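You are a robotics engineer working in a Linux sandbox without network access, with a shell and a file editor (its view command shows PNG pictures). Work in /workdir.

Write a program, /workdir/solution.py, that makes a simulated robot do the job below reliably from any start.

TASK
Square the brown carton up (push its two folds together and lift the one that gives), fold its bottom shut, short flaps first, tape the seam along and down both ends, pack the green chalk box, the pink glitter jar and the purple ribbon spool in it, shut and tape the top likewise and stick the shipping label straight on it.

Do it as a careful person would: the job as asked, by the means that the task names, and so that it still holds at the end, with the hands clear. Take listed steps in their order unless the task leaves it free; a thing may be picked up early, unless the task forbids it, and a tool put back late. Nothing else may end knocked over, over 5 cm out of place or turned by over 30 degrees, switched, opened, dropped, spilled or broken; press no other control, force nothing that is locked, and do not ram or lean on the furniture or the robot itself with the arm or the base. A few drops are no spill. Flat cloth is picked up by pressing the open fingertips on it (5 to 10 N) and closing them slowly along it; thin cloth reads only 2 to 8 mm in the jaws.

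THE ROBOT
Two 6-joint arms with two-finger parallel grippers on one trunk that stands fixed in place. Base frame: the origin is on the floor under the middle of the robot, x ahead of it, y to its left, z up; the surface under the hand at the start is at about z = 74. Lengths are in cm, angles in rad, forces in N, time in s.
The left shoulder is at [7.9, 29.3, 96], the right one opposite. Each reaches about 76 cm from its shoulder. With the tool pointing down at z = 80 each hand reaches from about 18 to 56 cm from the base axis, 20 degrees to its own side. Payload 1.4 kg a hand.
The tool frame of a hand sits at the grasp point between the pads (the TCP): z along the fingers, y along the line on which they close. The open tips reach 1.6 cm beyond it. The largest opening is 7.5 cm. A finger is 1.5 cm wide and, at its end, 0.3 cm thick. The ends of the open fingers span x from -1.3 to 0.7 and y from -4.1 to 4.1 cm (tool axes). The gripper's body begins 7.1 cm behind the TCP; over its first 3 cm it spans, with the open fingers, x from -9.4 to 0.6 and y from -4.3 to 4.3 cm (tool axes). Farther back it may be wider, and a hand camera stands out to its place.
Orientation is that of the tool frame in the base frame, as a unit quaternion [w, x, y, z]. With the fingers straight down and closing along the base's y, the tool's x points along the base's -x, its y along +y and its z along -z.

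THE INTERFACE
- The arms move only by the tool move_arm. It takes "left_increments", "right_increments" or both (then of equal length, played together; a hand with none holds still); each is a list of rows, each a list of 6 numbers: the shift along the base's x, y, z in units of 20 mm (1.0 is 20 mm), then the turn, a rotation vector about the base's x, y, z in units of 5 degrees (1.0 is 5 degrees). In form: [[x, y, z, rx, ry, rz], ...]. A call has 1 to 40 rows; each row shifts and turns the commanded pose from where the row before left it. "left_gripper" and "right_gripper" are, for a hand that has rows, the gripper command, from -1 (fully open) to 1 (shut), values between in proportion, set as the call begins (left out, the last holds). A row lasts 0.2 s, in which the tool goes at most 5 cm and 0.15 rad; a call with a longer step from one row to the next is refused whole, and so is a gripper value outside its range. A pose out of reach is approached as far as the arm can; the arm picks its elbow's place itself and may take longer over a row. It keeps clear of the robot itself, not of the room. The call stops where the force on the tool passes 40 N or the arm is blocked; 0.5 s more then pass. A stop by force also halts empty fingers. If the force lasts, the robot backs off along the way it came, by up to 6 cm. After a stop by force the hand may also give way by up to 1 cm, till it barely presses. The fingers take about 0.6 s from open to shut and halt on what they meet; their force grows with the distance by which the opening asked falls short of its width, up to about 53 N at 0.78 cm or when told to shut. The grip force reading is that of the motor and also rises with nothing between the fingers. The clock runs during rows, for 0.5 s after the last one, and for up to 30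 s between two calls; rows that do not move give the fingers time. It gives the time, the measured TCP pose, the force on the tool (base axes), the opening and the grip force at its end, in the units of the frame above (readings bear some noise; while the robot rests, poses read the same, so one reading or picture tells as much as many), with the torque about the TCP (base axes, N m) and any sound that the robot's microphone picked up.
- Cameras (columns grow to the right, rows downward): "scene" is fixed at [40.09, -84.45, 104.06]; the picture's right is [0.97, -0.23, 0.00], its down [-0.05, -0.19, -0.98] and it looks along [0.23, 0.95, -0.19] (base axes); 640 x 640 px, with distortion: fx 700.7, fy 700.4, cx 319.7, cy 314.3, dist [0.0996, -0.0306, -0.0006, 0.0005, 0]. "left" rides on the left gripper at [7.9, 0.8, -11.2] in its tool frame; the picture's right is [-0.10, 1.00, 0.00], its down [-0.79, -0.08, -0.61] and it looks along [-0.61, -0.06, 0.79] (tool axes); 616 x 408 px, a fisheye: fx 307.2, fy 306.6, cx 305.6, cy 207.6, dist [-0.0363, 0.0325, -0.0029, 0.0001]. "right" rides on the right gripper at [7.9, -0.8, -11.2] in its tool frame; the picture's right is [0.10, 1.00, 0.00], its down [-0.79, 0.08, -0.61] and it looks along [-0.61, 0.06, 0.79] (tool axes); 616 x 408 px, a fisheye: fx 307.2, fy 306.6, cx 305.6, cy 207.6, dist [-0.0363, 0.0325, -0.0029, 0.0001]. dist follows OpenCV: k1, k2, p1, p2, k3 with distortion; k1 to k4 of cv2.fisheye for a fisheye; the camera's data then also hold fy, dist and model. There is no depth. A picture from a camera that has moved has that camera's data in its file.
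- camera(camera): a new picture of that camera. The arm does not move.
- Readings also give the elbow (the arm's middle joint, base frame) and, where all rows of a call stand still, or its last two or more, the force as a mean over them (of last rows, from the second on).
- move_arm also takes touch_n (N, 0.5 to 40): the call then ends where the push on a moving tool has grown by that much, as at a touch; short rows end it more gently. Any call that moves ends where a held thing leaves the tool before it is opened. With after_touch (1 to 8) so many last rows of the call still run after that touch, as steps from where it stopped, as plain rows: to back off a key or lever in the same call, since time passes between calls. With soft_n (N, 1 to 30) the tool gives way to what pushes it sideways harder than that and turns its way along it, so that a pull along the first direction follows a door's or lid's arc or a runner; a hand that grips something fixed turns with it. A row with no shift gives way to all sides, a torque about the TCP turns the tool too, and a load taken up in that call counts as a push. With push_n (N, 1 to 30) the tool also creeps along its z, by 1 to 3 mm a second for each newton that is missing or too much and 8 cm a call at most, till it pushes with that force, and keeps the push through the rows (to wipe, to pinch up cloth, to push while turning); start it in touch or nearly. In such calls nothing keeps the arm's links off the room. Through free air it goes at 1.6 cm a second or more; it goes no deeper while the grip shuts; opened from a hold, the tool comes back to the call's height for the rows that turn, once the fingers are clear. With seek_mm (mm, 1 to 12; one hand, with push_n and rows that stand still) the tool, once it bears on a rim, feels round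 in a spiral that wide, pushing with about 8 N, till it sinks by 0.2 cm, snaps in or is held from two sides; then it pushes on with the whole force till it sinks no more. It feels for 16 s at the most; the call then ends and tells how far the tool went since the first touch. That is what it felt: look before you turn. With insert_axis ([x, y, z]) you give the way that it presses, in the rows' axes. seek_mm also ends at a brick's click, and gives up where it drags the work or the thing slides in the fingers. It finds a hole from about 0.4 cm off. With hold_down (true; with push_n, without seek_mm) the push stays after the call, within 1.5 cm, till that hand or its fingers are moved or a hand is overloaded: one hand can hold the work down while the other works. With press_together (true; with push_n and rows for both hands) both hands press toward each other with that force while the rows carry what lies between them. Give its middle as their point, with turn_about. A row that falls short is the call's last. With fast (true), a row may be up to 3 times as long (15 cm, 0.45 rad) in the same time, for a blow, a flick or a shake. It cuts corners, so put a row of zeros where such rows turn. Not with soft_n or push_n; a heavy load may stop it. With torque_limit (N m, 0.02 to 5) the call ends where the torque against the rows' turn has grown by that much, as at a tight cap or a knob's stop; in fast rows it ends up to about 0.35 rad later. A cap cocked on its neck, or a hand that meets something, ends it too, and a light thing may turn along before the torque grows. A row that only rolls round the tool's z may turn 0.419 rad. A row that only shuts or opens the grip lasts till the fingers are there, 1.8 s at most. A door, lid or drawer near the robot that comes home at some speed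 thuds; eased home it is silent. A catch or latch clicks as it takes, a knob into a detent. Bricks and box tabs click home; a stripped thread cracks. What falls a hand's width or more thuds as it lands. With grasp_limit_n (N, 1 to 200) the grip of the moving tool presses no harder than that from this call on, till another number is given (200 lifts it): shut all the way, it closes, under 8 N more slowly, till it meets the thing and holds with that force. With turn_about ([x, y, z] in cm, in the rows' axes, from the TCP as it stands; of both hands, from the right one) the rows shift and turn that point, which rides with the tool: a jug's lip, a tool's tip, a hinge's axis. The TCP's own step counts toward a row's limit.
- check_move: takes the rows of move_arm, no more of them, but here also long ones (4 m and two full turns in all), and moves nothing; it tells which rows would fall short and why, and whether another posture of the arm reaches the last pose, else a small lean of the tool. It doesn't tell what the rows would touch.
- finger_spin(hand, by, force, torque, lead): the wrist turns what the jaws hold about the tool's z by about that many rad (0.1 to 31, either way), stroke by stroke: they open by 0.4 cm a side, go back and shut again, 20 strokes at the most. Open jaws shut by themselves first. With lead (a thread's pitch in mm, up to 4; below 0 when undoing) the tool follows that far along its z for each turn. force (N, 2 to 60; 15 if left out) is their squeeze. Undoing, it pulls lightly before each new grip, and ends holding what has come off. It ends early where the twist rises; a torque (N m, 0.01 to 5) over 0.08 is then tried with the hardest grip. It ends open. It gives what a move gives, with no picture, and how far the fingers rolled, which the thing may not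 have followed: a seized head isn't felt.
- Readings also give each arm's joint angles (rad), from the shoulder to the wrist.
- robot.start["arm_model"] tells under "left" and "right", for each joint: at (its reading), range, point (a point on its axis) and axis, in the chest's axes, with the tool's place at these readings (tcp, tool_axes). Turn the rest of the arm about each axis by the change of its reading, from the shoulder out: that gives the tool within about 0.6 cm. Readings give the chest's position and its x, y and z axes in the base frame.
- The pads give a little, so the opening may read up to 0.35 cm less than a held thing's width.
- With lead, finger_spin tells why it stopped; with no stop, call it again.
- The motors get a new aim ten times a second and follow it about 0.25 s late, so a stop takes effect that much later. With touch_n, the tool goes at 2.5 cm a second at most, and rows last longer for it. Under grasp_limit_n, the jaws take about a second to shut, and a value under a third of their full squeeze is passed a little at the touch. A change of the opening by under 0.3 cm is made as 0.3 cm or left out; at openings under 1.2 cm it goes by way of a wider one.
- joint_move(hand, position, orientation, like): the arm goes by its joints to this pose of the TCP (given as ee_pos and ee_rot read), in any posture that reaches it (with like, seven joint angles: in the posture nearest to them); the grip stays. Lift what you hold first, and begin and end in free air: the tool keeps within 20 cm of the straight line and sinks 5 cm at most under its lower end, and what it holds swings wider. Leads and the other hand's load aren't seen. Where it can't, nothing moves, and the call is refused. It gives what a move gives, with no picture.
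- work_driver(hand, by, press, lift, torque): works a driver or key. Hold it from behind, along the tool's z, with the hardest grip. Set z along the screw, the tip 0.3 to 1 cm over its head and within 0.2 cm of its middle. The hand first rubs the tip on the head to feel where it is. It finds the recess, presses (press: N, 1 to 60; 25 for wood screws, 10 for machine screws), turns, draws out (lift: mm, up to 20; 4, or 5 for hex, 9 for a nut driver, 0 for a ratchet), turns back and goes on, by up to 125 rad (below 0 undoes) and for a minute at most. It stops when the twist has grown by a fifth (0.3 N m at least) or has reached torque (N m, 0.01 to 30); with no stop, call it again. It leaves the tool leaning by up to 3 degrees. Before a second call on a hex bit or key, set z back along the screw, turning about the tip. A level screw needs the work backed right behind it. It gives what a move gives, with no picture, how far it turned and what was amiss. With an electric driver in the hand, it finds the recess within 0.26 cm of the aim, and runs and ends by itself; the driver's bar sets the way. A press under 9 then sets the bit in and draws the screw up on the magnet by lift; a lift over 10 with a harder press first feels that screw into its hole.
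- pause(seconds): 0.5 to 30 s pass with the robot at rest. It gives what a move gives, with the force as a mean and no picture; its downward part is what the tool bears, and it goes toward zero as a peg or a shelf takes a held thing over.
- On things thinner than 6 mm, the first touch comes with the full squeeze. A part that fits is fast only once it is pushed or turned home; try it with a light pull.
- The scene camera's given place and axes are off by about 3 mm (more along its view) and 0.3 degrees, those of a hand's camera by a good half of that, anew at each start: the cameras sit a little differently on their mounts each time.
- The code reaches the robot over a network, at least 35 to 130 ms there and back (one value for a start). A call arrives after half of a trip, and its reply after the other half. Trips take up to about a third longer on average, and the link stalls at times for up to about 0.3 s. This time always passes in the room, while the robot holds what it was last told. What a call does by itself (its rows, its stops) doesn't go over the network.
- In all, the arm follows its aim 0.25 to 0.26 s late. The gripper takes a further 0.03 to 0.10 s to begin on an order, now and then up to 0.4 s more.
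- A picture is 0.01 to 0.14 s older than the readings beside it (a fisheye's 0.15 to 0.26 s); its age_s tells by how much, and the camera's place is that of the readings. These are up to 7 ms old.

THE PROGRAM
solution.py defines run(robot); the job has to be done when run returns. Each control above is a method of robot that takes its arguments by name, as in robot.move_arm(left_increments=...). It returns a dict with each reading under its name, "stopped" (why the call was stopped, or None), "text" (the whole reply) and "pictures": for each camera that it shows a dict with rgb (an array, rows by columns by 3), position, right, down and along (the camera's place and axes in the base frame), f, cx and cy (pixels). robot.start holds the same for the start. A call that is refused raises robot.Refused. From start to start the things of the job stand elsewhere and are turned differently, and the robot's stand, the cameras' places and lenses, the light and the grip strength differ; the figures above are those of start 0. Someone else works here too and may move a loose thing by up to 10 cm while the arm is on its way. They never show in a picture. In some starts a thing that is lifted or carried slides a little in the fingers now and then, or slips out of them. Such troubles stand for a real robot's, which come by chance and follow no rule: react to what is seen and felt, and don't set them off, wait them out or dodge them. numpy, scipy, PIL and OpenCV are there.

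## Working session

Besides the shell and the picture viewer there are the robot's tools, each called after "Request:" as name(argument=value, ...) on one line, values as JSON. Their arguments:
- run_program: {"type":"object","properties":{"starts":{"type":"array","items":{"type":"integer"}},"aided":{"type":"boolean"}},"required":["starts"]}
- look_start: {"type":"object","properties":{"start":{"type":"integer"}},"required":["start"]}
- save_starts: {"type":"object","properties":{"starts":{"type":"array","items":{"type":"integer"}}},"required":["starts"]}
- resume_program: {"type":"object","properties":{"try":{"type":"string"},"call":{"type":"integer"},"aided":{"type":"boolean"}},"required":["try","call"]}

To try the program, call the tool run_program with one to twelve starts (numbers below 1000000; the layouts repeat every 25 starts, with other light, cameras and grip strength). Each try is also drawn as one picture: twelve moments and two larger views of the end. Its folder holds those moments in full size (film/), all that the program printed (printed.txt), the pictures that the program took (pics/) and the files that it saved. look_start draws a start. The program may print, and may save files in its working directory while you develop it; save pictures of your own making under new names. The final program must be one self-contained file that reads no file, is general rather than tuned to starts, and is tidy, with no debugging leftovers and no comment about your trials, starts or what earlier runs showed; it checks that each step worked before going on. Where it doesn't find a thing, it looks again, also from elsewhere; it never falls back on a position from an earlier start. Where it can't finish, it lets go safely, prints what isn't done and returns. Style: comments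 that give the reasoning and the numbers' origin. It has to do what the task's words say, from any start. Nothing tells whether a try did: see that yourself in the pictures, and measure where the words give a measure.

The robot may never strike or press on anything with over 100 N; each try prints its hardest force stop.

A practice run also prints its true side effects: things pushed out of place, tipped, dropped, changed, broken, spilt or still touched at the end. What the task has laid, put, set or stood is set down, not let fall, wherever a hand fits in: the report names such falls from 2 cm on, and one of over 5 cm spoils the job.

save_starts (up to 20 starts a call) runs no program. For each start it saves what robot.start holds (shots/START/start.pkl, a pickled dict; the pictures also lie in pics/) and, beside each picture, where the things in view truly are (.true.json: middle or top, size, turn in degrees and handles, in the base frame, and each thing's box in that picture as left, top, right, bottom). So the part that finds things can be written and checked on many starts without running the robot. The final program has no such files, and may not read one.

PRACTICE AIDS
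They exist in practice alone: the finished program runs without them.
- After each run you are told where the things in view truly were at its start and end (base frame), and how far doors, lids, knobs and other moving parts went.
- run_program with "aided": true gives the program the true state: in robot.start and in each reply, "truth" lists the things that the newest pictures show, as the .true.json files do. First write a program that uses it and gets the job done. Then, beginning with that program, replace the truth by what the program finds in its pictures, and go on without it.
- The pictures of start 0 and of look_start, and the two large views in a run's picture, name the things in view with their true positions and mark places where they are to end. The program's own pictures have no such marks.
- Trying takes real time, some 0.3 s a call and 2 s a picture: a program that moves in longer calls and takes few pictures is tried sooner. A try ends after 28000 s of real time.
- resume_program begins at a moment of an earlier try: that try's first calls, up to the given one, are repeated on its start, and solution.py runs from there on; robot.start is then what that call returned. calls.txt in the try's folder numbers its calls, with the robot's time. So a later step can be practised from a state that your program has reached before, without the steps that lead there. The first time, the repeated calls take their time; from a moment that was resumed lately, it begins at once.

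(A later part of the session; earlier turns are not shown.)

Request:
run_program(starts=[212,213,214,215,216,217,218,219,220,221,222,223])

```text
start 212: the program ran to its end; ended at 732 s after 343 calls; force stops 0; side effects: none; picture: runs/130_start212/film.png
truly, at the start (base frame, cm): brown carton middle [51.9, -13.6, 74.2], turned -72.0 degrees; green chalk box middle [41.7, 4.7, 75.2], turned 95.0 degrees; brown carton inside top [47.7, -14.9, 81.3], turned -72.0 degrees; pink glitter jar middle [57.4, 10.4, 75.8], turned 72.0 degrees; purple ribbon spool middle [50.0, 10.2, 75.4], turned -180.0 degrees; shipping label middle [65.9, 15.2, 81.5], turned -79.0 degrees; brown carton left bottom flap middle [43.2, -13.3, 74.8], turned to 0.0 degrees (shut 90.0, open 0.0); brown carton front bottom flap middle [43.7, -16.2, 74.2], turned to 0.0 degrees (shut 90.0, open 0.0); brown carton left wall middle [51.0, -10.7, 74.8], turned to 2.0 degrees (shut 90.0, open 0.0); brown carton back bottom flap middle [48.1, -29.5, 75.1], turned to 0.0 degrees (shut 90.0, open 0.0); brown carton right bottom flap middle [49.4, -32.3, 74.4], turned to -0.0 degrees (shut 90.0, open 0.0); brown carton back wall middle [56.3, -26.8, 75.1], turned to 178.0 degrees (shut 90.0, open 0.0); brown carton left top flap middle [58.8, -8.1, 74.8], turned to 0.0 degrees (shut 90.0, open 0.0); brown carton right wall middle [57.2, -29.7, 74.4], turned to 2.0 degrees (shut 90.0, open 0.0); brown carton front top flap middle [60.1, -10.9, 74.2], turned to 0.0 degrees (shut 90.0, open 0.0); label feeder middle [69.2, 15.9, 77.7], turned -79.0 degrees
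truly, at the end (base frame, cm): brown carton middle [54.1, -3.1, 74.2], turned -46.0 degrees; green chalk box middle [37.5, 31.4, 75.2], turned 58.0 degrees; brown carton inside top [50.9, -6.2, 81.3], turned -46.0 degrees; pink glitter jar middle [38.0, 19.5, 75.8], turned 72.0 degrees; purple ribbon spool middle [45.8, 27.4, 75.4], turned -160.0 degrees; shipping label middle [65.9, 15.2, 81.5], turned -79.0 degrees; blue tape gun middle [57.0, -54.0, 76.9], turned 13.0 degrees
truly, parts that move: brown carton left bottom flap turns from 90 (shut) to 0 (open) degrees: 0 at the start, 0 to 142.2 on the way, 84.4 at the end; brown carton front bottom flap turns from 90 (shut) to 0 (open) degrees: 0 at the start, -1.9 to 1.2 on the way, 1.2 at the end; brown carton left wall turns from 90 (shut) to 0 (open) degrees: 2 at the start, 2 to 135 on the way, 88.9 at the end; brown carton back bottom flap turns from 90 (shut) to 0 (open) degrees: 0 at the start, -18.6 to 3 on the way, -4.2 at the end; brown carton right bottom flap turns from 90 (shut) to 0 (open) degrees: -0 at the start, -0 to 108 on the way, 61.3 at the end; brown carton back wall turns from 90 (shut) to 0 (open) degrees: 178 at the start, 45 to 178 on the way, 91.1 at the end; brown carton left top flap turns from 90 (shut) to 0 (open) degrees: 0 at the start, 0 to 1.2 on the way, 1.2 at the end; brown carton right wall turns from 90 (shut) to 0 (open) degrees: 2 at the start, 2 to 135 on the way, 88.9 at the end
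Could not fold its bottom: row 1 (row 1: joint 6 at its end (1 is at the shoulder); short by 1.7 cm and 0.07 rad)
Could not fold its bottom: row 1 (row 1: joint 6 at its end (1 is at the shoulder); short by 1.8 cm and 0.07 rad)
Could not fold its bottom: row 1 (row 1: joint 4, 6 at its end (1 is at the shoulder); short by 2.1 cm and 0.087 rad)
Could not fold its bottom: row 1 (row 1: joint 4, 6 at its end (1 is at the shoulder); short by 2.0 cm and 0.087 rad)
Not done: fold its bottom, tape its bottom, turn it over, pack it, fold its top, tape its top, stick the label on

start 213: the program ran to its end; ended at 1282 s after 632 calls; force stops 0; side effects: none; picture: runs/130_start213/film.png
truly, at the start (base frame, cm): brown carton middle [49.2, -5.8, 74.2], turned -96.0 degrees; green chalk box middle [39.5, 16.3, 75.2], turned -33.0 degrees; brown carton inside top [44.7, -5.3, 81.3], turned -96.0 degrees; pink glitter jar middle [52.9, 12.9, 75.8], turned 92.0 degrees; purple ribbon spool middle [38.4, 30.0, 75.4], turned -95.0 degrees; shipping label middle [56.2, 27.0, 81.5], turned -70.0 degrees; brown carton front bottom flap middle [40.6, -4.9, 74.2], turned to 0.0 degrees (shut 90.0, open 0.0); brown carton left bottom flap middle [41.3, -1.9, 74.8], turned to 0.0 degrees (shut 90.0, open 0.0); brown carton back bottom flap middle [39.2, -18.8, 75.1], turned to 0.0 degrees (shut 90.0, open 0.0); brown carton right bottom flap middle [39.2, -21.8, 74.4], turned to -0.0 degrees (shut 90.0, open 0.0); brown carton left wall middle [49.5, -2.8, 74.8], turned to 2.0 degrees (shut 90.0, open 0.0); brown carton back wall middle [47.7, -19.7, 75.1], turned to 178.0 degrees (shut 90.0, open 0.0); brown carton left top flap middle [57.7, -3.6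, 74.8], turned to 0.0 degrees (shut 90.0, open 0.0); brown carton front top flap middle [57.8, -6.7, 74.2], turned to 0.0 degrees (shut 90.0, open 0.0); brown carton back top flap middle [56.3, -20.6, 75.1], turned to 0.0 degrees (shut 90.0, open 0.0); label feeder middle [59.3, 28.1, 77.7], turned -70.0 degrees
truly, at the end (base frame, cm): brown carton middle [57.3, -11.3, 79.2], turned -46.0 degrees; shipping label middle [49.6, -18.6, 84.5], turned -138.0 degrees; blue tape gun middle [50.6, -45.3, 76.9], turned -9.0 degrees; brown carton back wall middle [47.0, -21.4, 79.2], turned to 90.2 degrees (shut 90.0, open 0.0); brown carton back top flap middle [49.6, -18.9, 84.3], turned to 90.1 degrees (shut 90.0, open 0.0)
truly, parts that move: brown carton front bottom flap turns from 90 (shut) to 0 (open) degrees: 0 at the start, -1.5 to 90.3 on the way, 90 at the end; brown carton left bottom flap turns from 90 (shut) to 0 (open) degrees: 0 at the start, 0 to 145.7 on the way, 89.7 at the end; brown carton back bottom flap turns from 90 (shut) to 0 (open) degrees: 0 at the start, -12.2 to 90.3 on the way, 90 at the end; brown carton right bottom flap turns from 90 (shut) to 0 (open) degrees: -0 at the start, -0 to 138.2 on the way, 89.7 at the end; brown carton left wall turns from 90 (shut) to 0 (open) degrees: 2 at the start, 2 to 135 on the way, 89.8 at the end; brown carton back wall turns from 90 (shut) to 0 (open) degrees: 178 at the start, 45 to 178 on the way, 90.2 at the end; brown carton left top flap turns from 90 (shut) to 0 (open) degrees: 0 at the start, 0 to 146.2 on the way, 89.8 at the end; brown carton front top flap turns from 90 (shut) to 0 (open) degrees: 0 at the start, 0 to 89.8 on the way, 89.7 at the end
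The carton is packed, taped and labelled.

start 214: the program ran to its end; ended at 1360 s after 652 calls; force stops 0; side effects: none; picture: runs/130_start214/film.png
truly, at the start (base frame, cm): brown carton middle [41.2, -15.8, 74.2], turned -72.0 degrees; green chalk box middle [34.2, 16.4, 75.2], turned -81.0 degrees; brown carton inside top [37.0, -17.1, 81.3], turned -72.0 degrees; pink glitter jar middle [35.8, 3.2, 75.8], turned 148.0 degrees; purple ribbon spool middle [43.5, 8.4, 75.4], turned 171.0 degrees; shipping label middle [58.5, 9.5, 81.5], turned -84.0 degrees; brown carton left bottom flap middle [32.5, -15.5, 74.8], turned to 0.0 degrees (shut 90.0, open 0.0); brown carton front bottom flap middle [33.0, -18.4, 74.2], turned to 0.0 degrees (shut 90.0, open 0.0); brown carton left wall middle [40.3, -12.9, 74.8], turned to 2.0 degrees (shut 90.0, open 0.0); brown carton back bottom flap middle [37.3, -31.7, 75.1], turned to 0.0 degrees (shut 90.0, open 0.0); brown carton left top flap middle [48.1, -10.4, 74.8], turned to 0.0 degrees (shut 90.0, open 0.0); brown carton back wall middle [45.5, -29.1, 75.1], turned to 178.0 degrees (shut 90.0, open 0.0); brown carton front top flap middle [49.4, -13.1, 74.2], turned to 0.0 degrees (shut 90.0, open 0.0); brown carton right bottom flap middle [38.6, -34.5, 74.4], turned to -0.0 degrees (shut 90.0, open 0.0); brown carton right wall middle [46.5, -32.0, 74.4], turned to 2.0 degrees (shut 90.0, open 0.0); brown carton back top flap middle [53.7, -26.4, 75.1], turned to 0.0 degrees (shut 90.0, open 0.0)
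truly, at the end (base frame, cm): brown carton middle [54.5, -11.5, 79.2], turned -49.0 degrees; shipping label middle [46.5, -18.8, 84.5], turned -140.0 degrees; blue tape gun middle [46.8, -58.9, 76.9], turned 23.0 degrees; brown carton back wall middle [43.8, -21.1, 79.2], turned to 91.0 degrees (shut 90.0, open 0.0); brown carton back top flap middle [46.5, -18.8, 84.3], turned to 90.1 degrees (shut 90.0, open 0.0); brown carton right top flap middle [53.5, -21.3, 83.9], turned to 89.8 degrees (shut 90.0, open 0.0); brown carton right wall middle [55.8, -24.0, 79.2], turned to 89.0 degrees (shut 90.0, open 0.0)
truly, parts that move: brown carton left bottom flap turns from 90 (shut) to 0 (open) degrees: 0 at the start, 0 to 147.3 on the way, 89.7 at the end; brown carton front bottom flap turns from 90 (shut) to 0 (open) degrees: 0 at the start, -1.9 to 90.4 on the way, 90 at the end; brown carton left wall turns from 90 (shut) to 0 (open) degrees: 2 at the start, 2 to 135 on the way, 89 at the end; brown carton back bottom flap turns from 90 (shut) to 0 (open) degrees: 0 at the start, -16.3 to 90.3 on the way, 90 at the end; brown carton left top flap turns from 90 (shut) to 0 (open) degrees: 0 at the start, 0 to 146.3 on the way, 89.8 at the end; brown carton back wall turns from 90 (shut) to 0 (open) degrees: 178 at the start, 45 to 178 on the way, 91 at the end; brown carton front top flap turns from 90 (shut) to 0 (open) degrees: 0 at the start, 0 to 90.1 on the way, 90 at the end; brown carton right bottom flap turns from 90 (shut) to 0 (open) degrees: -0 at the start, -0 to 145.5 on the way, 89.7 at the end
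The carton is packed, taped and labelled.

start 215: the program ran to its end; ended at 1433 s after 720 calls; force stops 0; side effects: none; picture: runs/130_start215/film.png
truly, at the start (base frame, cm): brown carton middle [53.8, -19.3, 74.2], turned -120.0 degrees; green chalk box middle [34.3, -4.4, 75.2], turned -125.0 degrees; brown carton inside top [50.0, -17.0, 81.3], turned -120.0 degrees; pink glitter jar middle [34.6, 11.4, 75.8], turned -30.0 degrees; purple ribbon spool middle [43.0, 6.7, 75.4], turned -120.0 degrees; shipping label middle [55.5, 11.5, 81.5], turned -123.0 degrees; brown carton back bottom flap middle [39.3, -27.0, 75.1], turned to 0.0 degrees (shut 90.0, open 0.0); brown carton right bottom flap middle [38.1, -29.8, 74.4], turned to -0.0 degrees (shut 90.0, open 0.0); brown carton front bottom flap middle [46.4, -14.9, 74.2], turned to 0.0 degrees (shut 90.0, open 0.0); brown carton back wall middle [46.7, -31.3, 75.1], turned to 178.0 degrees (shut 90.0, open 0.0); brown carton left bottom flap middle [48.2, -12.5, 74.8], turned to 0.0 degrees (shut 90.0, open 0.0); brown carton left wall middle [55.3, -16.7, 74.8], turned to 2.0 degrees (shut 90.0, open 0.0); brown carton back top flap middle [54.2, -35.7, 75.1], turned to 0.0 degrees (shut 90.0, open 0.0); brown carton front top flap middle [61.3, -23.7, 74.2], turned to 0.0 degrees (shut 90.0, open 0.0); brown carton left top flap middle [62.4, -20.9, 74.8], turned to 0.0 degrees (shut 90.0, open 0.0); blue tape gun middle [44.7, -57.3, 76.9], turned 14.0 degrees
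truly, at the end (base frame, cm): brown carton middle [54.6, -10.0, 79.2], turned -42.0 degrees; shipping label middle [48.8, -17.3, 84.5], turned -131.0 degrees; blue tape gun middle [45.6, -56.9, 76.9], turned 14.0 degrees; brown carton back wall middle [45.2, -20.8, 79.2], turned to 91.0 degrees (shut 90.0, open 0.0); brown carton back top flap middle [47.5, -18.2, 84.3], turned to 90.1 degrees (shut 90.0, open 0.0)
truly, parts that move: brown carton back bottom flap turns from 90 (shut) to 0 (open) degrees: 0 at the start, -15.8 to 90.3 on the way, 90 at the end; brown carton right bottom flap turns from 90 (shut) to 0 (open) degrees: -0 at the start, -0 to 138.9 on the way, 89.7 at the end; brown carton front bottom flap turns from 90 (shut) to 0 (open) degrees: 0 at the start, -1.5 to 90.3 on the way, 90 at the end; brown carton back wall turns from 90 (shut) to 0 (open) degrees: 178 at the start, 45 to 178 on the way, 91 at the end; brown carton left bottom flap turns from 90 (shut) to 0 (open) degrees: 0 at the start, 0 to 146.2 on the way, 89.7 at the end; brown carton left wall turns from 90 (shut) to 0 (open) degrees: 2 at the start, 2 to 135 on the way, 89 at the end; brown carton back top flap turns from 90 (shut) to 0 (open) degrees: 0 at the start, -1.5 to 90.3 on the way, 90.1 at the end; brown carton front top flap turns from 90 (shut) to 0 (open) degrees: 0 at the start, 0 to 90.3 on the way, 90.2 at the end
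The carton is packed, taped and labelled.

start 216: the program ran to its end; ended at 1395 s after 676 calls; force stops 0; side effects: none; picture: runs/130_start216/film.png
truly, at the start (base frame, cm): brown carton middle [49.1, -18.8, 74.2], turned -25.0 degrees; green chalk box middle [47.6, 6.9, 75.2], turned 154.0 degrees; brown carton inside top [47.2, -22.9, 81.3], turned -25.0 degrees; pink glitter jar middle [42.6, 19.6, 75.8], turned 144.0 degrees; purple ribbon spool middle [60.7, -4.2, 75.4], turned 5.0 degrees; shipping label middle [57.7, 25.9, 81.5], turned -99.0 degrees; brown carton left bottom flap middle [42.9, -25.0, 74.8], turned to 0.0 degrees (shut 90.0, open 0.0); brown carton left wall middle [46.4, -17.5, 74.8], turned to 2.0 degrees (shut 90.0, open 0.0); brown carton front bottom flap middle [45.5, -26.6, 74.2], turned to 0.0 degrees (shut 90.0, open 0.0); brown carton left top flap middle [49.9, -10.1, 74.8], turned to 0.0 degrees (shut 90.0, open 0.0); brown carton front top flap middle [52.8, -11.0, 74.2], turned to 0.0 degrees (shut 90.0, open 0.0); label feeder middle [60.9, 25.3, 77.7], turned -99.0 degrees; brown carton back bottom flap middle [58.1, -32.6, 75.1], turned to 0.0 degrees (shut 90.0, open 0.0); brown carton back wall middle [61.8, -24.8, 75.1], turned to 178.0 degrees (shut 90.0, open 0.0); brown carton back top flap middle [65.5, -16.9, 75.1], turned to 0.0 degrees (shut 90.0, open 0.0)
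truly, at the end (base frame, cm): brown carton middle [59.3, -9.9, 79.2], turned -56.0 degrees; shipping label middle [50.4, -16.1, 84.5], turned -146.0 degrees; blue tape gun middle [54.7, -53.8, 76.9], turned 21.0 degrees; brown carton back wall middle [47.5, -18.1, 79.2], turned to 90.4 degrees (shut 90.0, open 0.0)
truly, parts that move: brown carton left bottom flap turns from 90 (shut) to 0 (open) degrees: 0 at the start, 0 to 145.3 on the way, 89.7 at the end; brown carton left wall turns from 90 (shut) to 0 (open) degrees: 2 at the start, 2 to 135 on the way, 89.6 at the end; brown carton front bottom flap turns from 90 (shut) to 0 (open) degrees: 0 at the start, -2.3 to 90.3 on the way, 90 at the end; brown carton left top flap turns from 90 (shut) to 0 (open) degrees: 0 at the start, 0 to 145.1 on the way, 89.8 at the end; brown carton front top flap turns from 90 (shut) to 0 (open) degrees: 0 at the start, 0 to 90.3 on the way, 90.1 at the end; brown carton back bottom flap turns from 90 (shut) to 0 (open) degrees: 0 at the start, -24 to 90.3 on the way, 90 at the end; brown carton back wall turns from 90 (shut) to 0 (open) degrees: 178 at the start, 45 to 178 on the way, 90.4 at the end; brown carton back top flap turns from 90 (shut) to 0 (open) degrees: 0 at the start, -1.7 to 90.3 on the way, 90.1 at the end
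The carton is packed, taped and labelled.

start 217: the program ran to its end; ended at 1272 s after 630 calls; force stops 0; side effects: none; picture: runs/130_start217/film.png
truly, at the start (base frame, cm): green chalk box middle [34.8, 24.7, 75.2], turned -21.0 degrees; brown carton inside top [53.9, -8.9, 81.3], turned -169.0 degrees; pink glitter jar middle [50.2, 23.0, 75.8], turned -36.0 degrees; purple ribbon spool middle [46.3, 6.7, 75.4], turned -54.0 degrees; shipping label middle [58.8, 17.5, 81.5], turned -90.0 degrees; brown carton right bottom flap middle [36.5, -8.3, 74.4], turned to -0.0 degrees (shut 90.0, open 0.0); brown carton back bottom flap middle [39.4, -7.3, 75.1], turned to 0.0 degrees (shut 90.0, open 0.0); brown carton right wall middle [38.0, -16.4, 74.4], turned to 2.0 degrees (shut 90.0, open 0.0); brown carton back wall middle [40.9, -15.8, 75.1], turned to 178.0 degrees (shut 90.0, open 0.0); brown carton right top flap middle [39.5, -24.5, 74.4], turned to -0.0 degrees (shut 90.0, open 0.0); brown carton back top flap middle [42.5, -24.3, 75.1], turned to 0.0 degrees (shut 90.0, open 0.0); brown carton front bottom flap middle [53.1, -4.8, 74.2], turned to 0.0 degrees (shut 90.0, open 0.0); brown carton left bottom flap middle [56.1, -4.6, 74.8], turned to 0.0 degrees (shut 90.0, open 0.0); brown carton left wall middle [57.7, -12.7, 74.8], turned to 2.0 degrees (shut 90.0, open 0.0); brown carton front top flap middle [56.3, -21.7, 74.2], turned to 0.0 degrees (shut 90.0, open 0.0); brown carton left top flap middle [59.2, -20.8, 74.8], turned to 0.0 degrees (shut 90.0, open 0.0)
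truly, at the end (base frame, cm): brown carton middle [55.9, -9.2, 79.2], turned -46.0 degrees; shipping label middle [48.4, -16.3, 84.5], turned -138.0 degrees; blue tape gun middle [51.5, -50.0, 76.9], turned 10.0 degrees; brown carton back wall middle [45.7, -19.2, 79.2], turned to 90.4 degrees (shut 90.0, open 0.0); brown carton back top flap middle [48.2, -16.7, 84.3], turned to 90.0 degrees (shut 90.0, open 0.0)
truly, parts that move: brown carton right bottom flap turns from 90 (shut) to 0 (open) degrees: -0 at the start, -0 to 139.1 on the way, 89.7 at the end; brown carton back bottom flap turns from 90 (shut) to 0 (open) degrees: 0 at the start, -28.1 to 90.3 on the way, 90 at the end; brown carton right wall turns from 90 (shut) to 0 (open) degrees: 2 at the start, 2 to 135 on the way, 89.6 at the end; brown carton back wall turns from 90 (shut) to 0 (open) degrees: 178 at the start, 45 to 178 on the way, 90.4 at the end; brown carton right top flap turns from 90 (shut) to 0 (open) degrees: -0 at the start, -0.1 to 144 on the way, 89.7 at the end; brown carton back top flap turns from 90 (shut) to 0 (open) degrees: 0 at the start, -1.5 to 90.3 on the way, 90 at the end; brown carton front bottom flap turns from 90 (shut) to 0 (open) degrees: 0 at the start, -2.4 to 90.3 on the way, 90 at the end; brown carton left bottom flap turns from 90 (shut) to 0 (open) degrees: 0 at the start, 0 to 145.3 on the way, 89.7 at the end
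The carton is packed, taped and labelled.

start 218: the program ran to its end; ended at 1369 s after 685 calls; force stops 0; side effects: none; picture: runs/130_start218/film.png
truly, at the start (base frame, cm): brown carton middle [50.0, -14.8, 74.2], turned -56.0 degrees; green chalk box middle [47.0, 19.1, 75.2], turned -120.0 degrees; brown carton inside top [46.3, -17.2, 81.3], turned -56.0 degrees; pink glitter jar middle [34.8, -3.1, 75.8], turned 104.0 degrees; purple ribbon spool middle [47.0, 3.3, 75.4], turned -156.0 degrees; shipping label middle [58.4, 5.6, 81.5], turned -64.0 degrees; brown carton left bottom flap middle [41.5, -16.8, 74.8], turned to 0.0 degrees (shut 90.0, open 0.0); brown carton front bottom flap middle [42.9, -19.6, 74.2], turned to 0.0 degrees (shut 90.0, open 0.0); brown carton left wall middle [48.4, -12.3, 74.8], turned to 2.0 degrees (shut 90.0, open 0.0); label feeder middle [61.4, 7.0, 77.7], turned -64.0 degrees; brown carton back bottom flap middle [50.7, -31.2, 75.1], turned to 0.0 degrees (shut 90.0, open 0.0); brown carton left top flap middle [55.2, -7.7, 74.8], turned to 0.0 degrees (shut 90.0, open 0.0); brown carton front top flap middle [57.2, -9.9, 74.2], turned to 0.0 degrees (shut 90.0, open 0.0); brown carton right bottom flap middle [52.7, -33.5, 74.4], turned to -0.0 degrees (shut 90.0, open 0.0); brown carton back wall middle [57.8, -26.4, 75.1], turned to 178.0 degrees (shut 90.0, open 0.0); brown carton right wall middle [59.5, -28.9, 74.4], turned to 2.0 degrees (shut 90.0, open 0.0)
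truly, at the end (base frame, cm): brown carton middle [55.8, -12.9, 79.2], turned -45.0 degrees; shipping label middle [48.9, -20.0, 84.5], turned -134.0 degrees; blue tape gun middle [55.9, -61.4, 76.9], turned 18.0 degrees; brown carton back wall middle [45.9, -23.3, 79.2], turned to 91.5 degrees (shut 90.0, open 0.0); brown carton back top flap middle [48.4, -20.8, 84.3], turned to 90.1 degrees (shut 90.0, open 0.0); brown carton right top flap middle [55.5, -22.8, 83.9], turned to 89.9 degrees (shut 90.0, open 0.0)
truly, parts that move: brown carton left bottom flap turns from 90 (shut) to 0 (open) degrees: 0 at the start, 0 to 147.7 on the way, 89.7 at the end; brown carton front bottom flap turns from 90 (shut) to 0 (open) degrees: 0 at the start, -2 to 90.4 on the way, 90 at the end; brown carton left wall turns from 90 (shut) to 0 (open) degrees: 2 at the start, 2 to 135 on the way, 88.5 at the end; brown carton back bottom flap turns from 90 (shut) to 0 (open) degrees: 0 at the start, -27 to 90.1 on the way, 90 at the end; brown carton left top flap turns from 90 (shut) to 0 (open) degrees: 0 at the start, 0 to 145.9 on the way, 89.9 at the end; brown carton front top flap turns from 90 (shut) to 0 (open) degrees: 0 at the start, -0.1 to 90.3 on the way, 90.2 at the end; brown carton right bottom flap turns from 90 (shut) to 0 (open) degrees: -0 at the start, -0.1 to 150.7 on the way, 89.7 at the end; brown carton back wall turns from 90 (shut) to 0 (open) degrees: 178 at the start, 45 to 178 on the way, 91.5 at the end
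Could not pack it: stopped in row 3 (left hand): the held thing left the tool; the commanded pose is now the measured one
The carton is packed, taped and labelled.

start 219: the program ran to its end; ended at 1319 s after 666 calls; force stops 0; side effects: none; picture: runs/130_start219/film.png
truly, at the start (base frame, cm): brown carton middle [36.7, -6.5, 74.2], turned -87.0 degrees; green chalk box middle [42.1, 11.0, 75.2], turned -14.0 degrees; brown carton inside top [32.3, -6.7, 81.3], turned -87.0 degrees; pink glitter jar middle [35.6, 20.8, 75.8], turned -18.0 degrees; purple ribbon spool middle [32.4, 32.1, 75.4], turned 57.0 degrees; shipping label middle [55.8, 14.0, 81.5], turned -104.0 degrees; brown carton left bottom flap middle [28.4, -3.9, 74.8], turned to 0.0 degrees (shut 90.0, open 0.0); brown carton front bottom flap middle [28.1, -6.9, 74.2], turned to 0.0 degrees (shut 90.0, open 0.0); brown carton left wall middle [36.6, -3.5, 74.8], turned to 2.0 degrees (shut 90.0, open 0.0); brown carton back bottom flap middle [28.7, -20.9, 75.1], turned to 0.0 degrees (shut 90.0, open 0.0); brown carton left top flap middle [44.8, -3.2, 74.8], turned to 0.0 degrees (shut 90.0, open 0.0); brown carton back wall middle [37.4, -20.5, 75.1], turned to 178.0 degrees (shut 90.0, open 0.0); brown carton right bottom flap middle [29.3, -23.9, 74.4], turned to -0.0 degrees (shut 90.0, open 0.0); brown carton front top flap middle [45.4, -6.1, 74.2], turned to 0.0 degrees (shut 90.0, open 0.0); brown carton right wall middle [37.5, -23.5, 74.4], turned to 2.0 degrees (shut 90.0, open 0.0); brown carton back top flap middle [46.0, -20.1, 75.1], turned to 0.0 degrees (shut 90.0, open 0.0)
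truly, at the end (base frame, cm): brown carton middle [55.1, -10.5, 79.2], turned -45.0 degrees; shipping label middle [47.9, -17.8, 84.5], turned -136.0 degrees; blue tape gun middle [46.5, -47.0, 76.9], turned 2.0 degrees; brown carton back wall middle [45.0, -20.8, 79.2], turned to 90.9 degrees (shut 90.0, open 0.0); brown carton back top flap middle [47.6, -18.2, 84.3], turned to 90.1 degrees (shut 90.0, open 0.0)
truly, parts that move: brown carton left bottom flap turns from 90 (shut) to 0 (open) degrees: 0 at the start, 0 to 144.5 on the way, 89.7 at the end; brown carton front bottom flap turns from 90 (shut) to 0 (open) degrees: 0 at the start, -1.5 to 90.3 on the way, 90.1 at the end; brown carton left wall turns from 90 (shut) to 0 (open) degrees: 2 at the start, 2 to 135 on the way, 89.1 at the end; brown carton back bottom flap turns from 90 (shut) to 0 (open) degrees: 0 at the start, -13 to 90.3 on the way, 90 at the end; brown carton left top flap turns from 90 (shut) to 0 (open) degrees: 0 at the start, 0 to 147.1 on the way, 89.9 at the end; brown carton back wall turns from 90 (shut) to 0 (open) degrees: 178 at the start, 45 to 178 on the way, 90.9 at the end; brown carton right bottom flap turns from 90 (shut) to 0 (open) degrees: -0 at the start, -0 to 145.8 on the way, 89.7 at the end; brown carton front top flap turns from 90 (shut) to 0 (open) degrees: 0 at the start, 0 to 90.3 on the way, 90.2 at the end
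The carton is packed, taped and labelled.

start 220: the program ran to its end; ended at 1260 s after 644 calls; force stops 0; side effects: none; picture: runs/130_start220/film.png
truly, at the start (base frame, cm): green chalk box middle [47.4, 19.1, 75.2], turned -159.0 degrees; brown carton inside top [54.2, -4.0, 81.3], turned -176.0 degrees; pink glitter jar middle [49.8, 29.3, 75.8], turned -31.0 degrees; purple ribbon spool middle [34.7, 8.0, 75.4], turned 68.0 degrees; shipping label middle [58.8, 17.5, 81.5], turned -90.0 degrees; brown carton right wall middle [37.6, -9.6, 74.4], turned to 2.0 degrees (shut 90.0, open 0.0); brown carton back wall middle [40.6, -9.4, 75.1], turned to 178.0 degrees (shut 90.0, open 0.0); brown carton right top flap middle [38.2, -17.8, 74.4], turned to -0.0 degrees (shut 90.0, open 0.0); brown carton right bottom flap middle [37.0, -1.4, 74.4], turned to -0.0 degrees (shut 90.0, open 0.0); brown carton back top flap middle [41.2, -18.0, 75.1], turned to 0.0 degrees (shut 90.0, open 0.0); brown carton back bottom flap middle [40.0, -0.8, 75.1], turned to 0.0 degrees (shut 90.0, open 0.0); brown carton front top flap middle [55.2, -17.0, 74.2], turned to 0.0 degrees (shut 90.0, open 0.0); brown carton front bottom flap middle [53.9, 0.2, 74.2], turned to 0.0 degrees (shut 90.0, open 0.0); brown carton left wall middle [57.6, -8.2, 74.8], turned to 2.0 degrees (shut 90.0, open 0.0); brown carton left top flap middle [58.1, -16.4, 74.8], turned to 0.0 degrees (shut 90.0, open 0.0); brown carton left bottom flap middle [57.0, 0.0, 74.8], turned to 0.0 degrees (shut 90.0, open 0.0)
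truly, at the end (base frame, cm): brown carton middle [54.1, -10.6, 79.2], turned -47.0 degrees; shipping label middle [46.6, -18.0, 84.5], turned -137.0 degrees; blue tape gun middle [51.4, -49.9, 76.9], turned 11.0 degrees; brown carton back wall middle [43.8, -20.6, 79.2], turned to 90.9 degrees (shut 90.0, open 0.0); brown carton back top flap middle [46.4, -18.2, 84.3], turned to 90.1 degrees (shut 90.0, open 0.0)
truly, parts that move: brown carton right wall turns from 90 (shut) to 0 (open) degrees: 2 at the start, 2 to 92.3 on the way, 89.1 at the end; brown carton back wall turns from 90 (shut) to 0 (open) degrees: 178 at the start, 45 to 178 on the way, 90.9 at the end; brown carton right top flap turns from 90 (shut) to 0 (open) degrees: -0 at the start, -0.1 to 136.8 on the way, 89.8 at the end; brown carton right bottom flap turns from 90 (shut) to 0 (open) degrees: -0 at the start, -0 to 143.3 on the way, 89.7 at the end; brown carton back top flap turns from 90 (shut) to 0 (open) degrees: 0 at the start, -1.5 to 90.3 on the way, 90.1 at the end; brown carton back bottom flap turns from 90 (shut) to 0 (open) degrees: 0 at the start, -22.6 to 90.3 on the way, 90 at the end; brown carton front top flap turns from 90 (shut) to 0 (open) degrees: 0 at the start, 0 to 89.8 on the way, 89.8 at the end; brown carton front bottom flap turns from 90 (shut) to 0 (open) degrees: 0 at the start, -3.2 to 90.3 on the way, 90.1 at the end
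The carton is packed, taped and labelled.

start 221: the program ran to its end; ended at 1342 s after 682 calls; force stops 0; side effects: none; picture: runs/130_start221/film.png
truly, at the start (base frame, cm): brown carton middle [49.4, -13.1, 74.2], turned -99.0 degrees; green chalk box middle [36.9, 4.6, 75.2], turned 36.0 degrees; brown carton inside top [45.0, -12.4, 81.3], turned -99.0 degrees; pink glitter jar middle [32.5, -6.3, 75.8], turned 153.0 degrees; purple ribbon spool middle [51.0, 6.9, 75.4], turned -62.0 degrees; shipping label middle [64.7, 2.7, 81.5], turned -64.0 degrees; brown carton back bottom flap middle [38.7, -25.5, 75.1], turned to 0.0 degrees (shut 90.0, open 0.0); brown carton front bottom flap middle [40.9, -11.7, 74.2], turned to 0.0 degrees (shut 90.0, open 0.0); brown carton left bottom flap middle [41.7, -8.8, 74.8], turned to 0.0 degrees (shut 90.0, open 0.0); brown carton right bottom flap middle [38.6, -28.6, 74.4], turned to -0.0 degrees (shut 90.0, open 0.0); brown carton back wall middle [47.2, -26.9, 75.1], turned to 178.0 degrees (shut 90.0, open 0.0); brown carton left wall middle [49.9, -10.1, 74.8], turned to 2.0 degrees (shut 90.0, open 0.0); brown carton right wall middle [46.8, -29.9, 74.4], turned to 2.0 degrees (shut 90.0, open 0.0); brown carton back top flap middle [55.8, -28.2, 75.1], turned to 0.0 degrees (shut 90.0, open 0.0); brown carton left top flap middle [58.0, -11.4, 74.8], turned to 0.0 degrees (shut 90.0, open 0.0); brown carton front top flap middle [57.9, -14.4, 74.2], turned to 0.0 degrees (shut 90.0, open 0.0)
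truly, at the end (base frame, cm): brown carton middle [55.6, -13.8, 79.2], turned -46.0 degrees; shipping label middle [47.5, -21.1, 84.5], turned -137.0 degrees; blue tape gun middle [55.4, -48.9, 76.9], turned 5.0 degrees; brown carton back wall middle [45.4, -23.9, 79.2], turned to 90.6 degrees (shut 90.0, open 0.0); brown carton back top flap middle [48.0, -21.4, 84.3], turned to 90.1 degrees (shut 90.0, open 0.0)
truly, parts that move: brown carton back bottom flap turns from 90 (shut) to 0 (open) degrees: 0 at the start, -15.7 to 90.3 on the way, 90 at the end; brown carton front bottom flap turns from 90 (shut) to 0 (open) degrees: 0 at the start, -1.5 to 90.3 on the way, 90 at the end; brown carton left bottom flap turns from 90 (shut) to 0 (open) degrees: 0 at the start, 0 to 145.2 on the way, 89.7 at the end; brown carton right bottom flap turns from 90 (shut) to 0 (open) degrees: -0 at the start, -0 to 142.6 on the way, 89.7 at the end; brown carton back wall turns from 90 (shut) to 0 (open) degrees: 178 at the start, 45 to 178 on the way, 90.6 at the end; brown carton left wall turns from 90 (shut) to 0 (open) degrees: 2 at the start, 2 to 135 on the way, 89.4 at the end; brown carton right wall turns from 90 (shut) to 0 (open) degrees: 2 at the start, 2 to 135 on the way, 89.4 at the end; brown carton back top flap turns from 90 (shut) to 0 (open) degrees: 0 at the start, -1.5 to 90.3 on the way, 90.1 at the end
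The carton is packed, taped and labelled.

start 222: the program ran to its end; ended at 146 s after 44 calls; force stops 0; side effects: none; picture: runs/130_start222/film.png
truly, at the start (base frame, cm): brown carton middle [51.5, -22.5, 74.2], turned -109.0 degrees; green chalk box middle [35.0, 1.4, 75.2], turned 178.0 degrees; brown carton inside top [47.3, -21.1, 81.3], turned -109.0 degrees; pink glitter jar middle [45.3, 5.6, 75.8], turned 76.0 degrees; purple ribbon spool middle [49.6, -4.6, 75.4], turned -148.0 degrees; shipping label middle [62.6, 4.2, 81.5], turned -73.0 degrees; brown carton back bottom flap middle [38.8, -33.0, 75.1], turned to 0.0 degrees (shut 90.0, open 0.0); brown carton front bottom flap middle [43.3, -19.7, 74.2], turned to 0.0 degrees (shut 90.0, open 0.0); brown carton left bottom flap middle [44.6, -17.0, 74.8], turned to 0.0 degrees (shut 90.0, open 0.0); brown carton right bottom flap middle [38.2, -36.0, 74.4], turned to -0.0 degrees (shut 90.0, open 0.0); brown carton back wall middle [47.0, -35.8, 75.1], turned to 178.0 degrees (shut 90.0, open 0.0); brown carton left wall middle [52.5, -19.6, 74.8], turned to 2.0 degrees (shut 90.0, open 0.0); brown carton right wall middle [46.1, -38.6, 74.4], turned to 2.0 degrees (shut 90.0, open 0.0); brown carton back top flap middle [55.2, -38.5, 75.1], turned to 0.0 degrees (shut 90.0, open 0.0); brown carton front top flap middle [59.7, -25.3, 74.2], turned to 0.0 degrees (shut 90.0, open 0.0); brown carton left top flap middle [60.3, -22.3, 74.8], turned to 0.0 degrees (shut 90.0, open 0.0)
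truly, at the end (base frame, cm): green chalk box middle [35.0, 1.4, 75.2], turned 178.0 degrees; brown carton inside top [47.3, -21.1, 81.3], turned -109.0 degrees; pink glitter jar middle [45.3, 5.6, 75.8], turned 76.0 degrees; purple ribbon spool middle [49.6, -4.6, 75.4], turned -148.0 degrees; shipping label middle [62.6, 4.2, 81.5], turned -73.0 degrees; brown carton right bottom flap middle [38.2, -36.0, 74.4], turned to -0.0 degrees (shut 90.0, open 0.0); brown carton back bottom flap middle [38.8, -33.0, 75.1], turned to 0.0 degrees (shut 90.0, open 0.0); brown carton right wall middle [46.1, -38.6, 74.4], turned to 2.0 degrees (shut 90.0, open 0.0); blue tape gun middle [49.5, -64.6, 76.9], turned 24.0 degrees; brown carton back wall middle [47.0, -35.8, 75.1], turned to 178.0 degrees (shut 90.0, open 0.0); brown carton right top flap middle [53.9, -41.2, 74.4], turned to -0.0 degrees (shut 90.0, open 0.0); brown carton back top flap middle [55.2, -38.5, 75.1], turned to 0.0 degrees (shut 90.0, open 0.0); brown carton front bottom flap middle [43.3, -19.7, 74.2], turned to 0.0 degrees (shut 90.0, open 0.0)
truly, parts that move: brown carton back bottom flap turns from 90 (shut) to 0 (open) degrees: 0 at the start, 0 to 0 on the way, 0 at the end; brown carton front bottom flap turns from 90 (shut) to 0 (open) degrees: 0 at the start, 0 to 0 on the way, 0 at the end; brown carton left bottom flap turns from 90 (shut) to 0 (open) degrees: 0 at the start, 0 to 0 on the way, 0 at the end; brown carton right bottom flap turns from 90 (shut) to 0 (open) degrees: -0 at the start, -0 to -0 on the way, -0 at the end; brown carton back wall turns from 90 (shut) to 0 (open) degrees: 178 at the start, 178 to 178 on the way, 178 at the end; brown carton left wall turns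 from 90 (shut) to 0 (open) degrees: 2 at the start, 2 to 2 on the way, 2 at the end; brown carton right wall turns from 90 (shut) to 0 (open) degrees: 2 at the start, 2 to 2 on the way, 2 at the end; brown carton back top flap turns from 90 (shut) to 0 (open) degrees: 0 at the start, 0 to 0 on the way, 0 at the end
Could not make room: there is no room to square the carton
Could not make room: there is no room to square the carton
Could not make room: there is no room to square the carton
Could not make room: there is no room to square the carton
Not done: make room, square the carton, stand it up, fold its bottom, tape its bottom, turn it over, pack it, fold its top, tape its top, stick the label on

start 223: the program ran to its end; ended at 1317 s after 670 calls; force stops 1, the hardest at 40 N; side effects: none; picture: runs/130_start223/film.png
truly, at the start (base frame, cm): brown carton middle [45.6, -12.9, 74.2], turned -94.0 degrees; green chalk box middle [35.9, 13.0, 75.2], turned -142.0 degrees; brown carton inside top [41.2, -12.6, 81.3], turned -94.0 degrees; pink glitter jar middle [51.5, 18.4, 75.8], turned -58.0 degrees; purple ribbon spool middle [57.9, -0.1, 75.4], turned 105.0 degrees; shipping label middle [62.3, 17.5, 81.5], turned -102.0 degrees; brown carton front bottom flap middle [37.0, -12.3, 74.2], turned to 0.0 degrees (shut 90.0, open 0.0); brown carton back bottom flap middle [36.0, -26.2, 75.1], turned to 0.0 degrees (shut 90.0, open 0.0); brown carton left bottom flap middle [37.6, -9.3, 74.8], turned to 0.0 degrees (shut 90.0, open 0.0); brown carton right bottom flap middle [36.2, -29.3, 74.4], turned to -0.0 degrees (shut 90.0, open 0.0); brown carton left wall middle [45.8, -9.9, 74.8], turned to 2.0 degrees (shut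 90.0, open 0.0); brown carton back wall middle [44.6, -26.8, 75.1], turned to 178.0 degrees (shut 90.0, open 0.0); brown carton right wall middle [44.4, -29.9, 74.4], turned to 2.0 degrees (shut 90.0, open 0.0); brown carton left top flap middle [54.0, -10.5, 74.8], turned to 0.0 degrees (shut 90.0, open 0.0); brown carton front top flap middle [54.2, -13.5, 74.2], turned to 0.0 degrees (shut 90.0, open 0.0); brown carton back top flap middle [53.2, -27.5, 75.1], turned to 0.0 degrees (shut 90.0, open 0.0)
truly, at the end (base frame, cm): brown carton middle [54.3, -9.1, 79.2], turned -46.0 degrees; shipping label middle [47.1, -15.6, 84.5], turned -137.0 degrees; blue tape gun middle [51.7, -51.5, 76.9], turned 32.0 degrees; brown carton back wall middle [44.1, -19.2, 79.2], turned to 90.8 degrees (shut 90.0, open 0.0); brown carton back top flap middle [46.7, -16.7, 84.3], turned to 90.1 degrees (shut 90.0, open 0.0)
truly, parts that move: brown carton front bottom flap turns from 90 (shut) to 0 (open) degrees: 0 at the start, -1.7 to 90.3 on the way, 90 at the end; brown carton back bottom flap turns from 90 (shut) to 0 (open) degrees: 0 at the start, -16.4 to 90.3 on the way, 90 at the end; brown carton left bottom flap turns from 90 (shut) to 0 (open) degrees: 0 at the start, 0 to 145.3 on the way, 89.7 at the end; brown carton right bottom flap turns from 90 (shut) to 0 (open) degrees: -0 at the start, -0 to 137.9 on the way, 89.7 at the end; brown carton left wall turns from 90 (shut) to 0 (open) degrees: 2 at the start, 2 to 135 on the way, 89.2 at the end; brown carton back wall turns from 90 (shut) to 0 (open) degrees: 178 at the start, 45 to 178 on the way, 90.8 at the end; brown carton right wall turns from 90 (shut) to 0 (open) degrees: 2 at the start,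 2 to 135 on the way, 89.2 at the end; brown carton left top flap turns from 90 (shut) to 0 (open) degrees: 0 at the start, 0 to 145.8 on the way, 89.8 at the end
Could not pack it: stopped in row 3 (left hand): the held thing left the tool; the commanded pose is now the measured one
Could not pack it: stopped in row 2 (left hand): the force on the tool passed its limit at 40 N (the readings are from after the stop); the commanded pose is now the measured one
The carton is packed, taped and labelled.
```

```bash
cd /workdir; cat src/50_flaps.py; cat runs/130_start212/calls.txt | awk '$1>190' | cut -c1-100 | tr '\n' ';' | cut -c1-5000
```

```text
# ---------------------------------------------------------------- flaps
# Tool poses are in the carton's lid frame.

OVERBEND = 138  # a crease that is held there for some seconds springs back to about level


def straddle(side, angle):
    """The jaws' opening on a short flap. The left hand leans away from it, so that a flap that lags
    would jam between its fingers unless they are well apart; later they must clear the other hand."""
    return 3.5 if side == "right" else np.interp(angle, (55, 105), (5.0, 3.0))


def short_flap_axes(side, angle):
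    """The ways along a short flap at that angle, away from its crease, and across it, as it folds."""
    inward = -SIDES[side] * X
    return inward * sind(angle) + Z * cosd(angle), inward * cosd(angle) - Z * sind(angle)


def short_flap_tool(side, angle):
    """The tool on a short flap at that angle, 5.4 cm from its crease. The fingers straddle the flap and
    one pad pushes: on anything slipperier the tube slides askew. The hands lean apart as they draw near."""
    along, across = short_flap_axes(side, angle)
    point = vec(10.17 * SIDES[side], 0, -0.4) + 5.4 * along - 0.2 * across
    if side == "right":
        lean = np.interp(angle, (0, 60, 90, 150), (33, 25, 25, 22))
        R = rot(Y, np.interp(angle, (45, 80), (0, -8))) @ aslant(95, lean)
    else:  # it has to lean toward its shoulder, so it rolls to keep its flank off the wall
        lean = np.interp(angle, (0, 45, 85, 115, 138), (40, 36, 38, 38, 28))
        R = aslant(0, lean) @ rot(Z, np.interp(angle, (45, 120), (90, 20)))
    return tip_at(point, R, vec(0.2, -straddle(side, angle) / 2, 1.6))


def fold_short(rig, carton):
    """Both hands fold both short flaps at once, so that their pushes on the light carton cancel."""
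    lid, first = carton.lid(), dict(zip(SIDES, np.clip(carton.flaps[:2] - 8, 0, 80)))

    def angle(side, stage):  # a flap that is partly folded already has less far to go
        return np.interp(stage, (0, OVERBEND), (first[side], OVERBEND))

    def at(side, stage, out=0.0):
        return lid @ (short_flap_tool(side, angle(side, stage)) + SIDES[side] * out * X)

    def gaps(stage):
        return {side: straddle(side, angle(side, stage)) for side in SIDES}

    def push(side, stage):
        """A new crease is a spring up to 25 degrees and then yields to some 5 N; a worked one to half of that."""
        usual = np.interp(stage, (9, 17, 26, 45, 75, 105), (2.6, 4.2, 5.2, 5.2, 4.2, 3.6))
        usual *= 1 if first[side] < 15 else 0.5
        along, across = short_flap_axes(side, angle(side, stage))
        return lid.R @ (extra[side][0] * along + np.clip(usual + extra[side][1], 1, 8.5 if stage < 100 else 6) * across)

    # The fingers come down wide open, some 3 cm to either side of the flaps' edges, from above the long flaps.
    for side in SIDES:
        travel(rig, side, eased(rig, side, at(side, 0, 2) + (9.4 - 5.4 * cosd(first[side])) * Z), gap=6.0)
    rig.settle(*SIDES, within=0.3)
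    confirm(rig, carton)
    rig.play({side: rig.line(side, at(side, 0, 2), speed=0.8) for side in SIDES})
    st(rig, 'astride')  # DEV
    if max(rig.lag(side)[2] for side in SIDES) > 1.0:
        raise Trouble("a finger has landed on a flap")
    rig.play({side: rig.line(side, at(side, 0), speed=0.4) for side in SIDES}, gaps(0))
    now, extra = 0, {side: np.zeros(2) for side in SIDES}
    for goal in (9, 17, 26, 35, 45, 58, 75, 105, OVERBEND):
        for _ in range(3):
            stages = np.linspace(now, goal, max(3, int((goal - now) / 5)) + 1)[1:]
            rig.play({side: [at(side, stage) for stage in stages] for side in SIDES}, gaps(goal),
                     {side: push(side, goal) for side in SIDES})
            # A hand that lags pushes harder: the arm yields 1 cm to 1.2 N across the fingers. One that
            # slides toward the crease, and so loses its lever, also pushes away from that.
            now = goal
            behind = {side: -np.array(short_flap_axes(side, angle(side, goal))) @ lid.R.T @ rig.lag(side)
                      for side in SIDES}
            for side in SIDES:
                extra[side] = np.clip(extra[side] + np.clip(1.2 * behind[side] - (0.6, 0), -1.5, 2), (0, -4), (2, 4))
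            showbox(rig, f'{goal} behind {[f1(b) for b in behind.values()]} X {[f1(b) for b in extra.values()]} ' + polar_note(rig, lid, {s: angle(s, goal) for s in SIDES}))  # DEV
            worst = max(lag[1] for lag in behind.values())
            if worst < (0.6 if goal < 50 else 0.9):
                break
        if worst > 1.6 + (goal == OVERBEND):  # the last few degrees do not matter
            break  # a flap has caught; the next look shows what is left to do
    else:
        carton.flaps[:2] = 90
        rig.robot.pause(seconds=8)
    back = np.linspace(now - 8, 85 if now == OVERBEND else 0, 7)
    rig.play({side: [at(side, stage) for stage in back] for side in SIDES}, pushes=dict.fromkeys(SIDES, NO_PUSH))
    rig.play({side: rig.line(side, eased(rig, side, rig.aim(side) + (3 * Z - 5 * rig.aim(side).R[:, 2])))
              for side in SIDES})


def long_flap_tool(g, angle, back=0.0):
    """The left hand pinching the left upper corner of a long flap (g = 1: the near one)."""
    along = -g * Y * sind(angle) + Z * cosd(angle)
    fingers = -X * cosd(17) - along * sind(17)
    return Pose(vec(9.0, 7.15 * g, 0) + 5.4 * along - back * fingers, axes(fingers, x=-along))


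def crease_long(rig, carton, g):
    """Rolls a long flap in; it springs back to 40 degrees. A pinch turns it by torque alone,
    where a push from the side would slide the light carton away."""
    k = 2 if g > 0 else 3
    lid, first = carton.lid() @ Pose((7.3 * g * sind(carton.shear), 0, 0)), np.clip(carton.flaps[k], -10, 30)

    def through(*angles):
        return {"left": [lid @ long_flap_tool(g, angle) for angle in np.linspace(*angles)]}

    park(rig, "right")
    travel(rig, "left", lid @ long_flap_tool(g, first, 5), gap=5.0)
    confirm(rig, carton)
    for _ in range(3):
        rig.go("left", lid @ long_flap_tool(g, first), speed=1.0)
        rig.grip("left", 0)
        st(rig, 'shut', 'left')  # DEV
        if rig.gap("left") > 0.12:  # the card reads 0.25
            break
        rig.grip("left", 5.0)
        lid = lid @ Pose(-1.2 * X)
    else:
        raise Trouble("missed a long flap")
    rig.play(through(first, first, 2), pushes={"left": -3.8 * Z})
    with suppress(Halted):  # near its body the robot may deny the last few degrees
        rig.play(through(first, 76, 20))
    rig.robot.pause(seconds=2.5)
    showbox(rig)  # DEV
    carton.flaps[k] = 40
    rig.play(through(70, 46, 7), pushes={"left": NO_PUSH})
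    rig.grip("left", 3.0)
    rig.go("left", lid @ long_flap_tool(g, 46, 5), speed=1.2)


EDGE = vec(0.5, 0, 1.6)  # the fingertips' straight edge, which touches when the hand leans its way

HOLD = 11.5  # N; the creases yield to about 10, and at 14 the robot takes the arm for blocked


def holding_tool(z, lean):
    return tip_at(vec(6.5, 0, z), aslant(0, lean + max(0, z - 2)), EDGE)


def hold_shut(rig, carton):
    """Presses both creased long flaps down with the left hand's fingers, one on each."""
    lid = carton.lid()
    # The steeper the hand, the less its soft wrist bends.
    lean = next((lean for lean in range(28, 36, 2)
                 if all(rig.margin("left", lid @ holding_tool(z, lean)) > 0.1 for z in (2, 7.5))), 36)
    travel(rig, "left", lid @ holding_tool(7.5, lean), gap=7.5)
    confirm(rig, carton)
    rig.go("left", lid @ holding_tool(3.5, lean), speed=0.7)
    rig.go("left", lid @ holding_tool(2, lean), speed=0.4, gap=4.0, push=-4 * Z)
    # The fingers now stay as they are: closing, they would drag one flap over the other.
    rig.go("left", lid @ holding_tool(0.2, lean), speed=0.25, push=-HOLD * Z, rest=3)
    st(rig, f'down {lean}', 'left'); showbox(rig)  # DEV
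    if (rig.where("left")(EDGE) - lid.p)[2] > 1.6:
        raise Trouble("the long flaps do not go down")
191 406.9 s move_arm;192 406.9 s camera;193 408.8 s move_arm;194 410.1 s move_arm;195 414.8 s move_arm;196 417.6 s move_arm;197 418.9 s move_arm;198 419.9 s move_arm;199 421.7 s move_arm;200 424.0 s move_arm;201 424.0 s camera;202 427.0 s move_arm;203 427.0 s camera;204 427.1 s camera;205 434.7 s move_arm;206 438.2 s move_arm;207 438.2 s camera;208 439.9 s move_arm;209 441.5 s move_arm;210 445.5 s move_arm;211 446.8 s move_arm;212 448.0 s move_arm;213 452.5 s move_arm;214 452.6 s camera;215 454.3 s move_arm;216 454.3 s camera;217 454.4 s camera;218 460.1 s move_arm;219 462.5 s move_arm;220 466.7 s move_arm;221 466.8 s camera;222 468.7 s move_arm;223 470.4 s move_arm;224 471.6 s move_arm;225 472.8 s move_arm;226 473.9 s move_arm;227 475.2 s move_arm;228 476.4 s move_arm;229 477.7 s move_arm;230 479.1 s move_arm;231 480.3 s move_arm;232 482.1 s move_arm;233 483.9 s move_arm;234 485.0 s move_arm;235 486.2 s move_arm;236 494.8 s pause;237 496.7 s move_arm;238 498.1 s move_arm;239 500.0 s move_arm;240 500.1 s camera;241 502.2 s move_arm;242 502.2 s camera;243 502.3 s camera;244 508.5 s move_arm;245 512.2 s move_arm;246 512.2 s camera;247 513.9 s move_arm;248 515.5 s move_arm;249 519.5 s move_arm;250 521.0 s move_arm;251 522.2 s move_arm;252 526.7 s move_arm;253 526.8 s camera;254 528.5 s move_arm;255 528.5 s camera;256 528.6 s camera;257 534.3 s move_arm;258 536.5 s move_arm;259 536.5 s camera;260 538.3 s move_arm;261 539.7 s move_arm;262 540.7 s move_arm;263 545.2 s move_arm;264 548.3 s pause;265 550.3 s move_arm;266 551.6 s move_arm;267 553.2 s move_arm;268 555.9 s move_arm;269 556.0 s camera;270 558.9 s move_arm;271 558.9 s camera;272 559.0 s camera;273 566.0 s move_arm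;274 568.7 s move_arm;275 571.8 s move_arm;276 573.0 s move_arm;277 577.1 s move_arm;278 577.2 s camera;279 580.2 s move_arm;280 580.2 s camera;281 580.3 s camera;282 589.6 s move_arm;283 594.4 s move_arm;284 595.2 s move_arm;285 596.1 s move_arm;286 604.0 s move_arm;287 605.2 s move_arm;288 609.3 s move_arm;289 609.4 s camera;290 612.7 s move_arm;291 612.8 s camera;292 612.8 s camera;293 617.5 s move_arm;294 624.1 s move_arm;295 624.9 s move_arm;296 625.8 s move_arm;297 634.0 s move_arm;298 637.9 s move_arm;299 638.0 s camera;300 641.3 s move_arm;301 641.4 s camera;302 641.4 s camera;303 645.9 s move_arm;304 653.1 s move_arm;305 653.9 s move_arm;306 654.9 s move_arm;307 662.8 s move_arm;308 666.7 s move_arm;309 666.8 s camera;310 670.1 s move_arm;311 670.2 s camera;312 670.2 s camera;313 674.7 s move_arm;314 682.4 s move_arm;315 683.2 s move_arm;316 684.1 s move_arm;317 692.0 s move_arm;318 695.1 s move_arm;319 695.1 s camera;320 698.4 s move_arm;321 698.4 s camera;322 704.2 s move_arm;323 704.3 s camera;324 705.5 s move_arm;325 706.5 s move_arm;326 707.5 s move_arm;327 708.4 s move_arm;328 710.4 s move_arm;329 710.5 s camera;330 711.9 s move_arm;331 713.9 s move_arm;332 715.5 s move_arm;333 716.5 s move_arm;334 717.4 s move_arm;335 719.4 s move_arm;336 720.2 s move_arm;337 722.4 s move_arm;338 724.1 s move_arm;339 726.2 s move_arm;340 726.2 s camera;341 728.9 s move_arm;342 728.9 s camera;343 732.5 s move_arm;
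```

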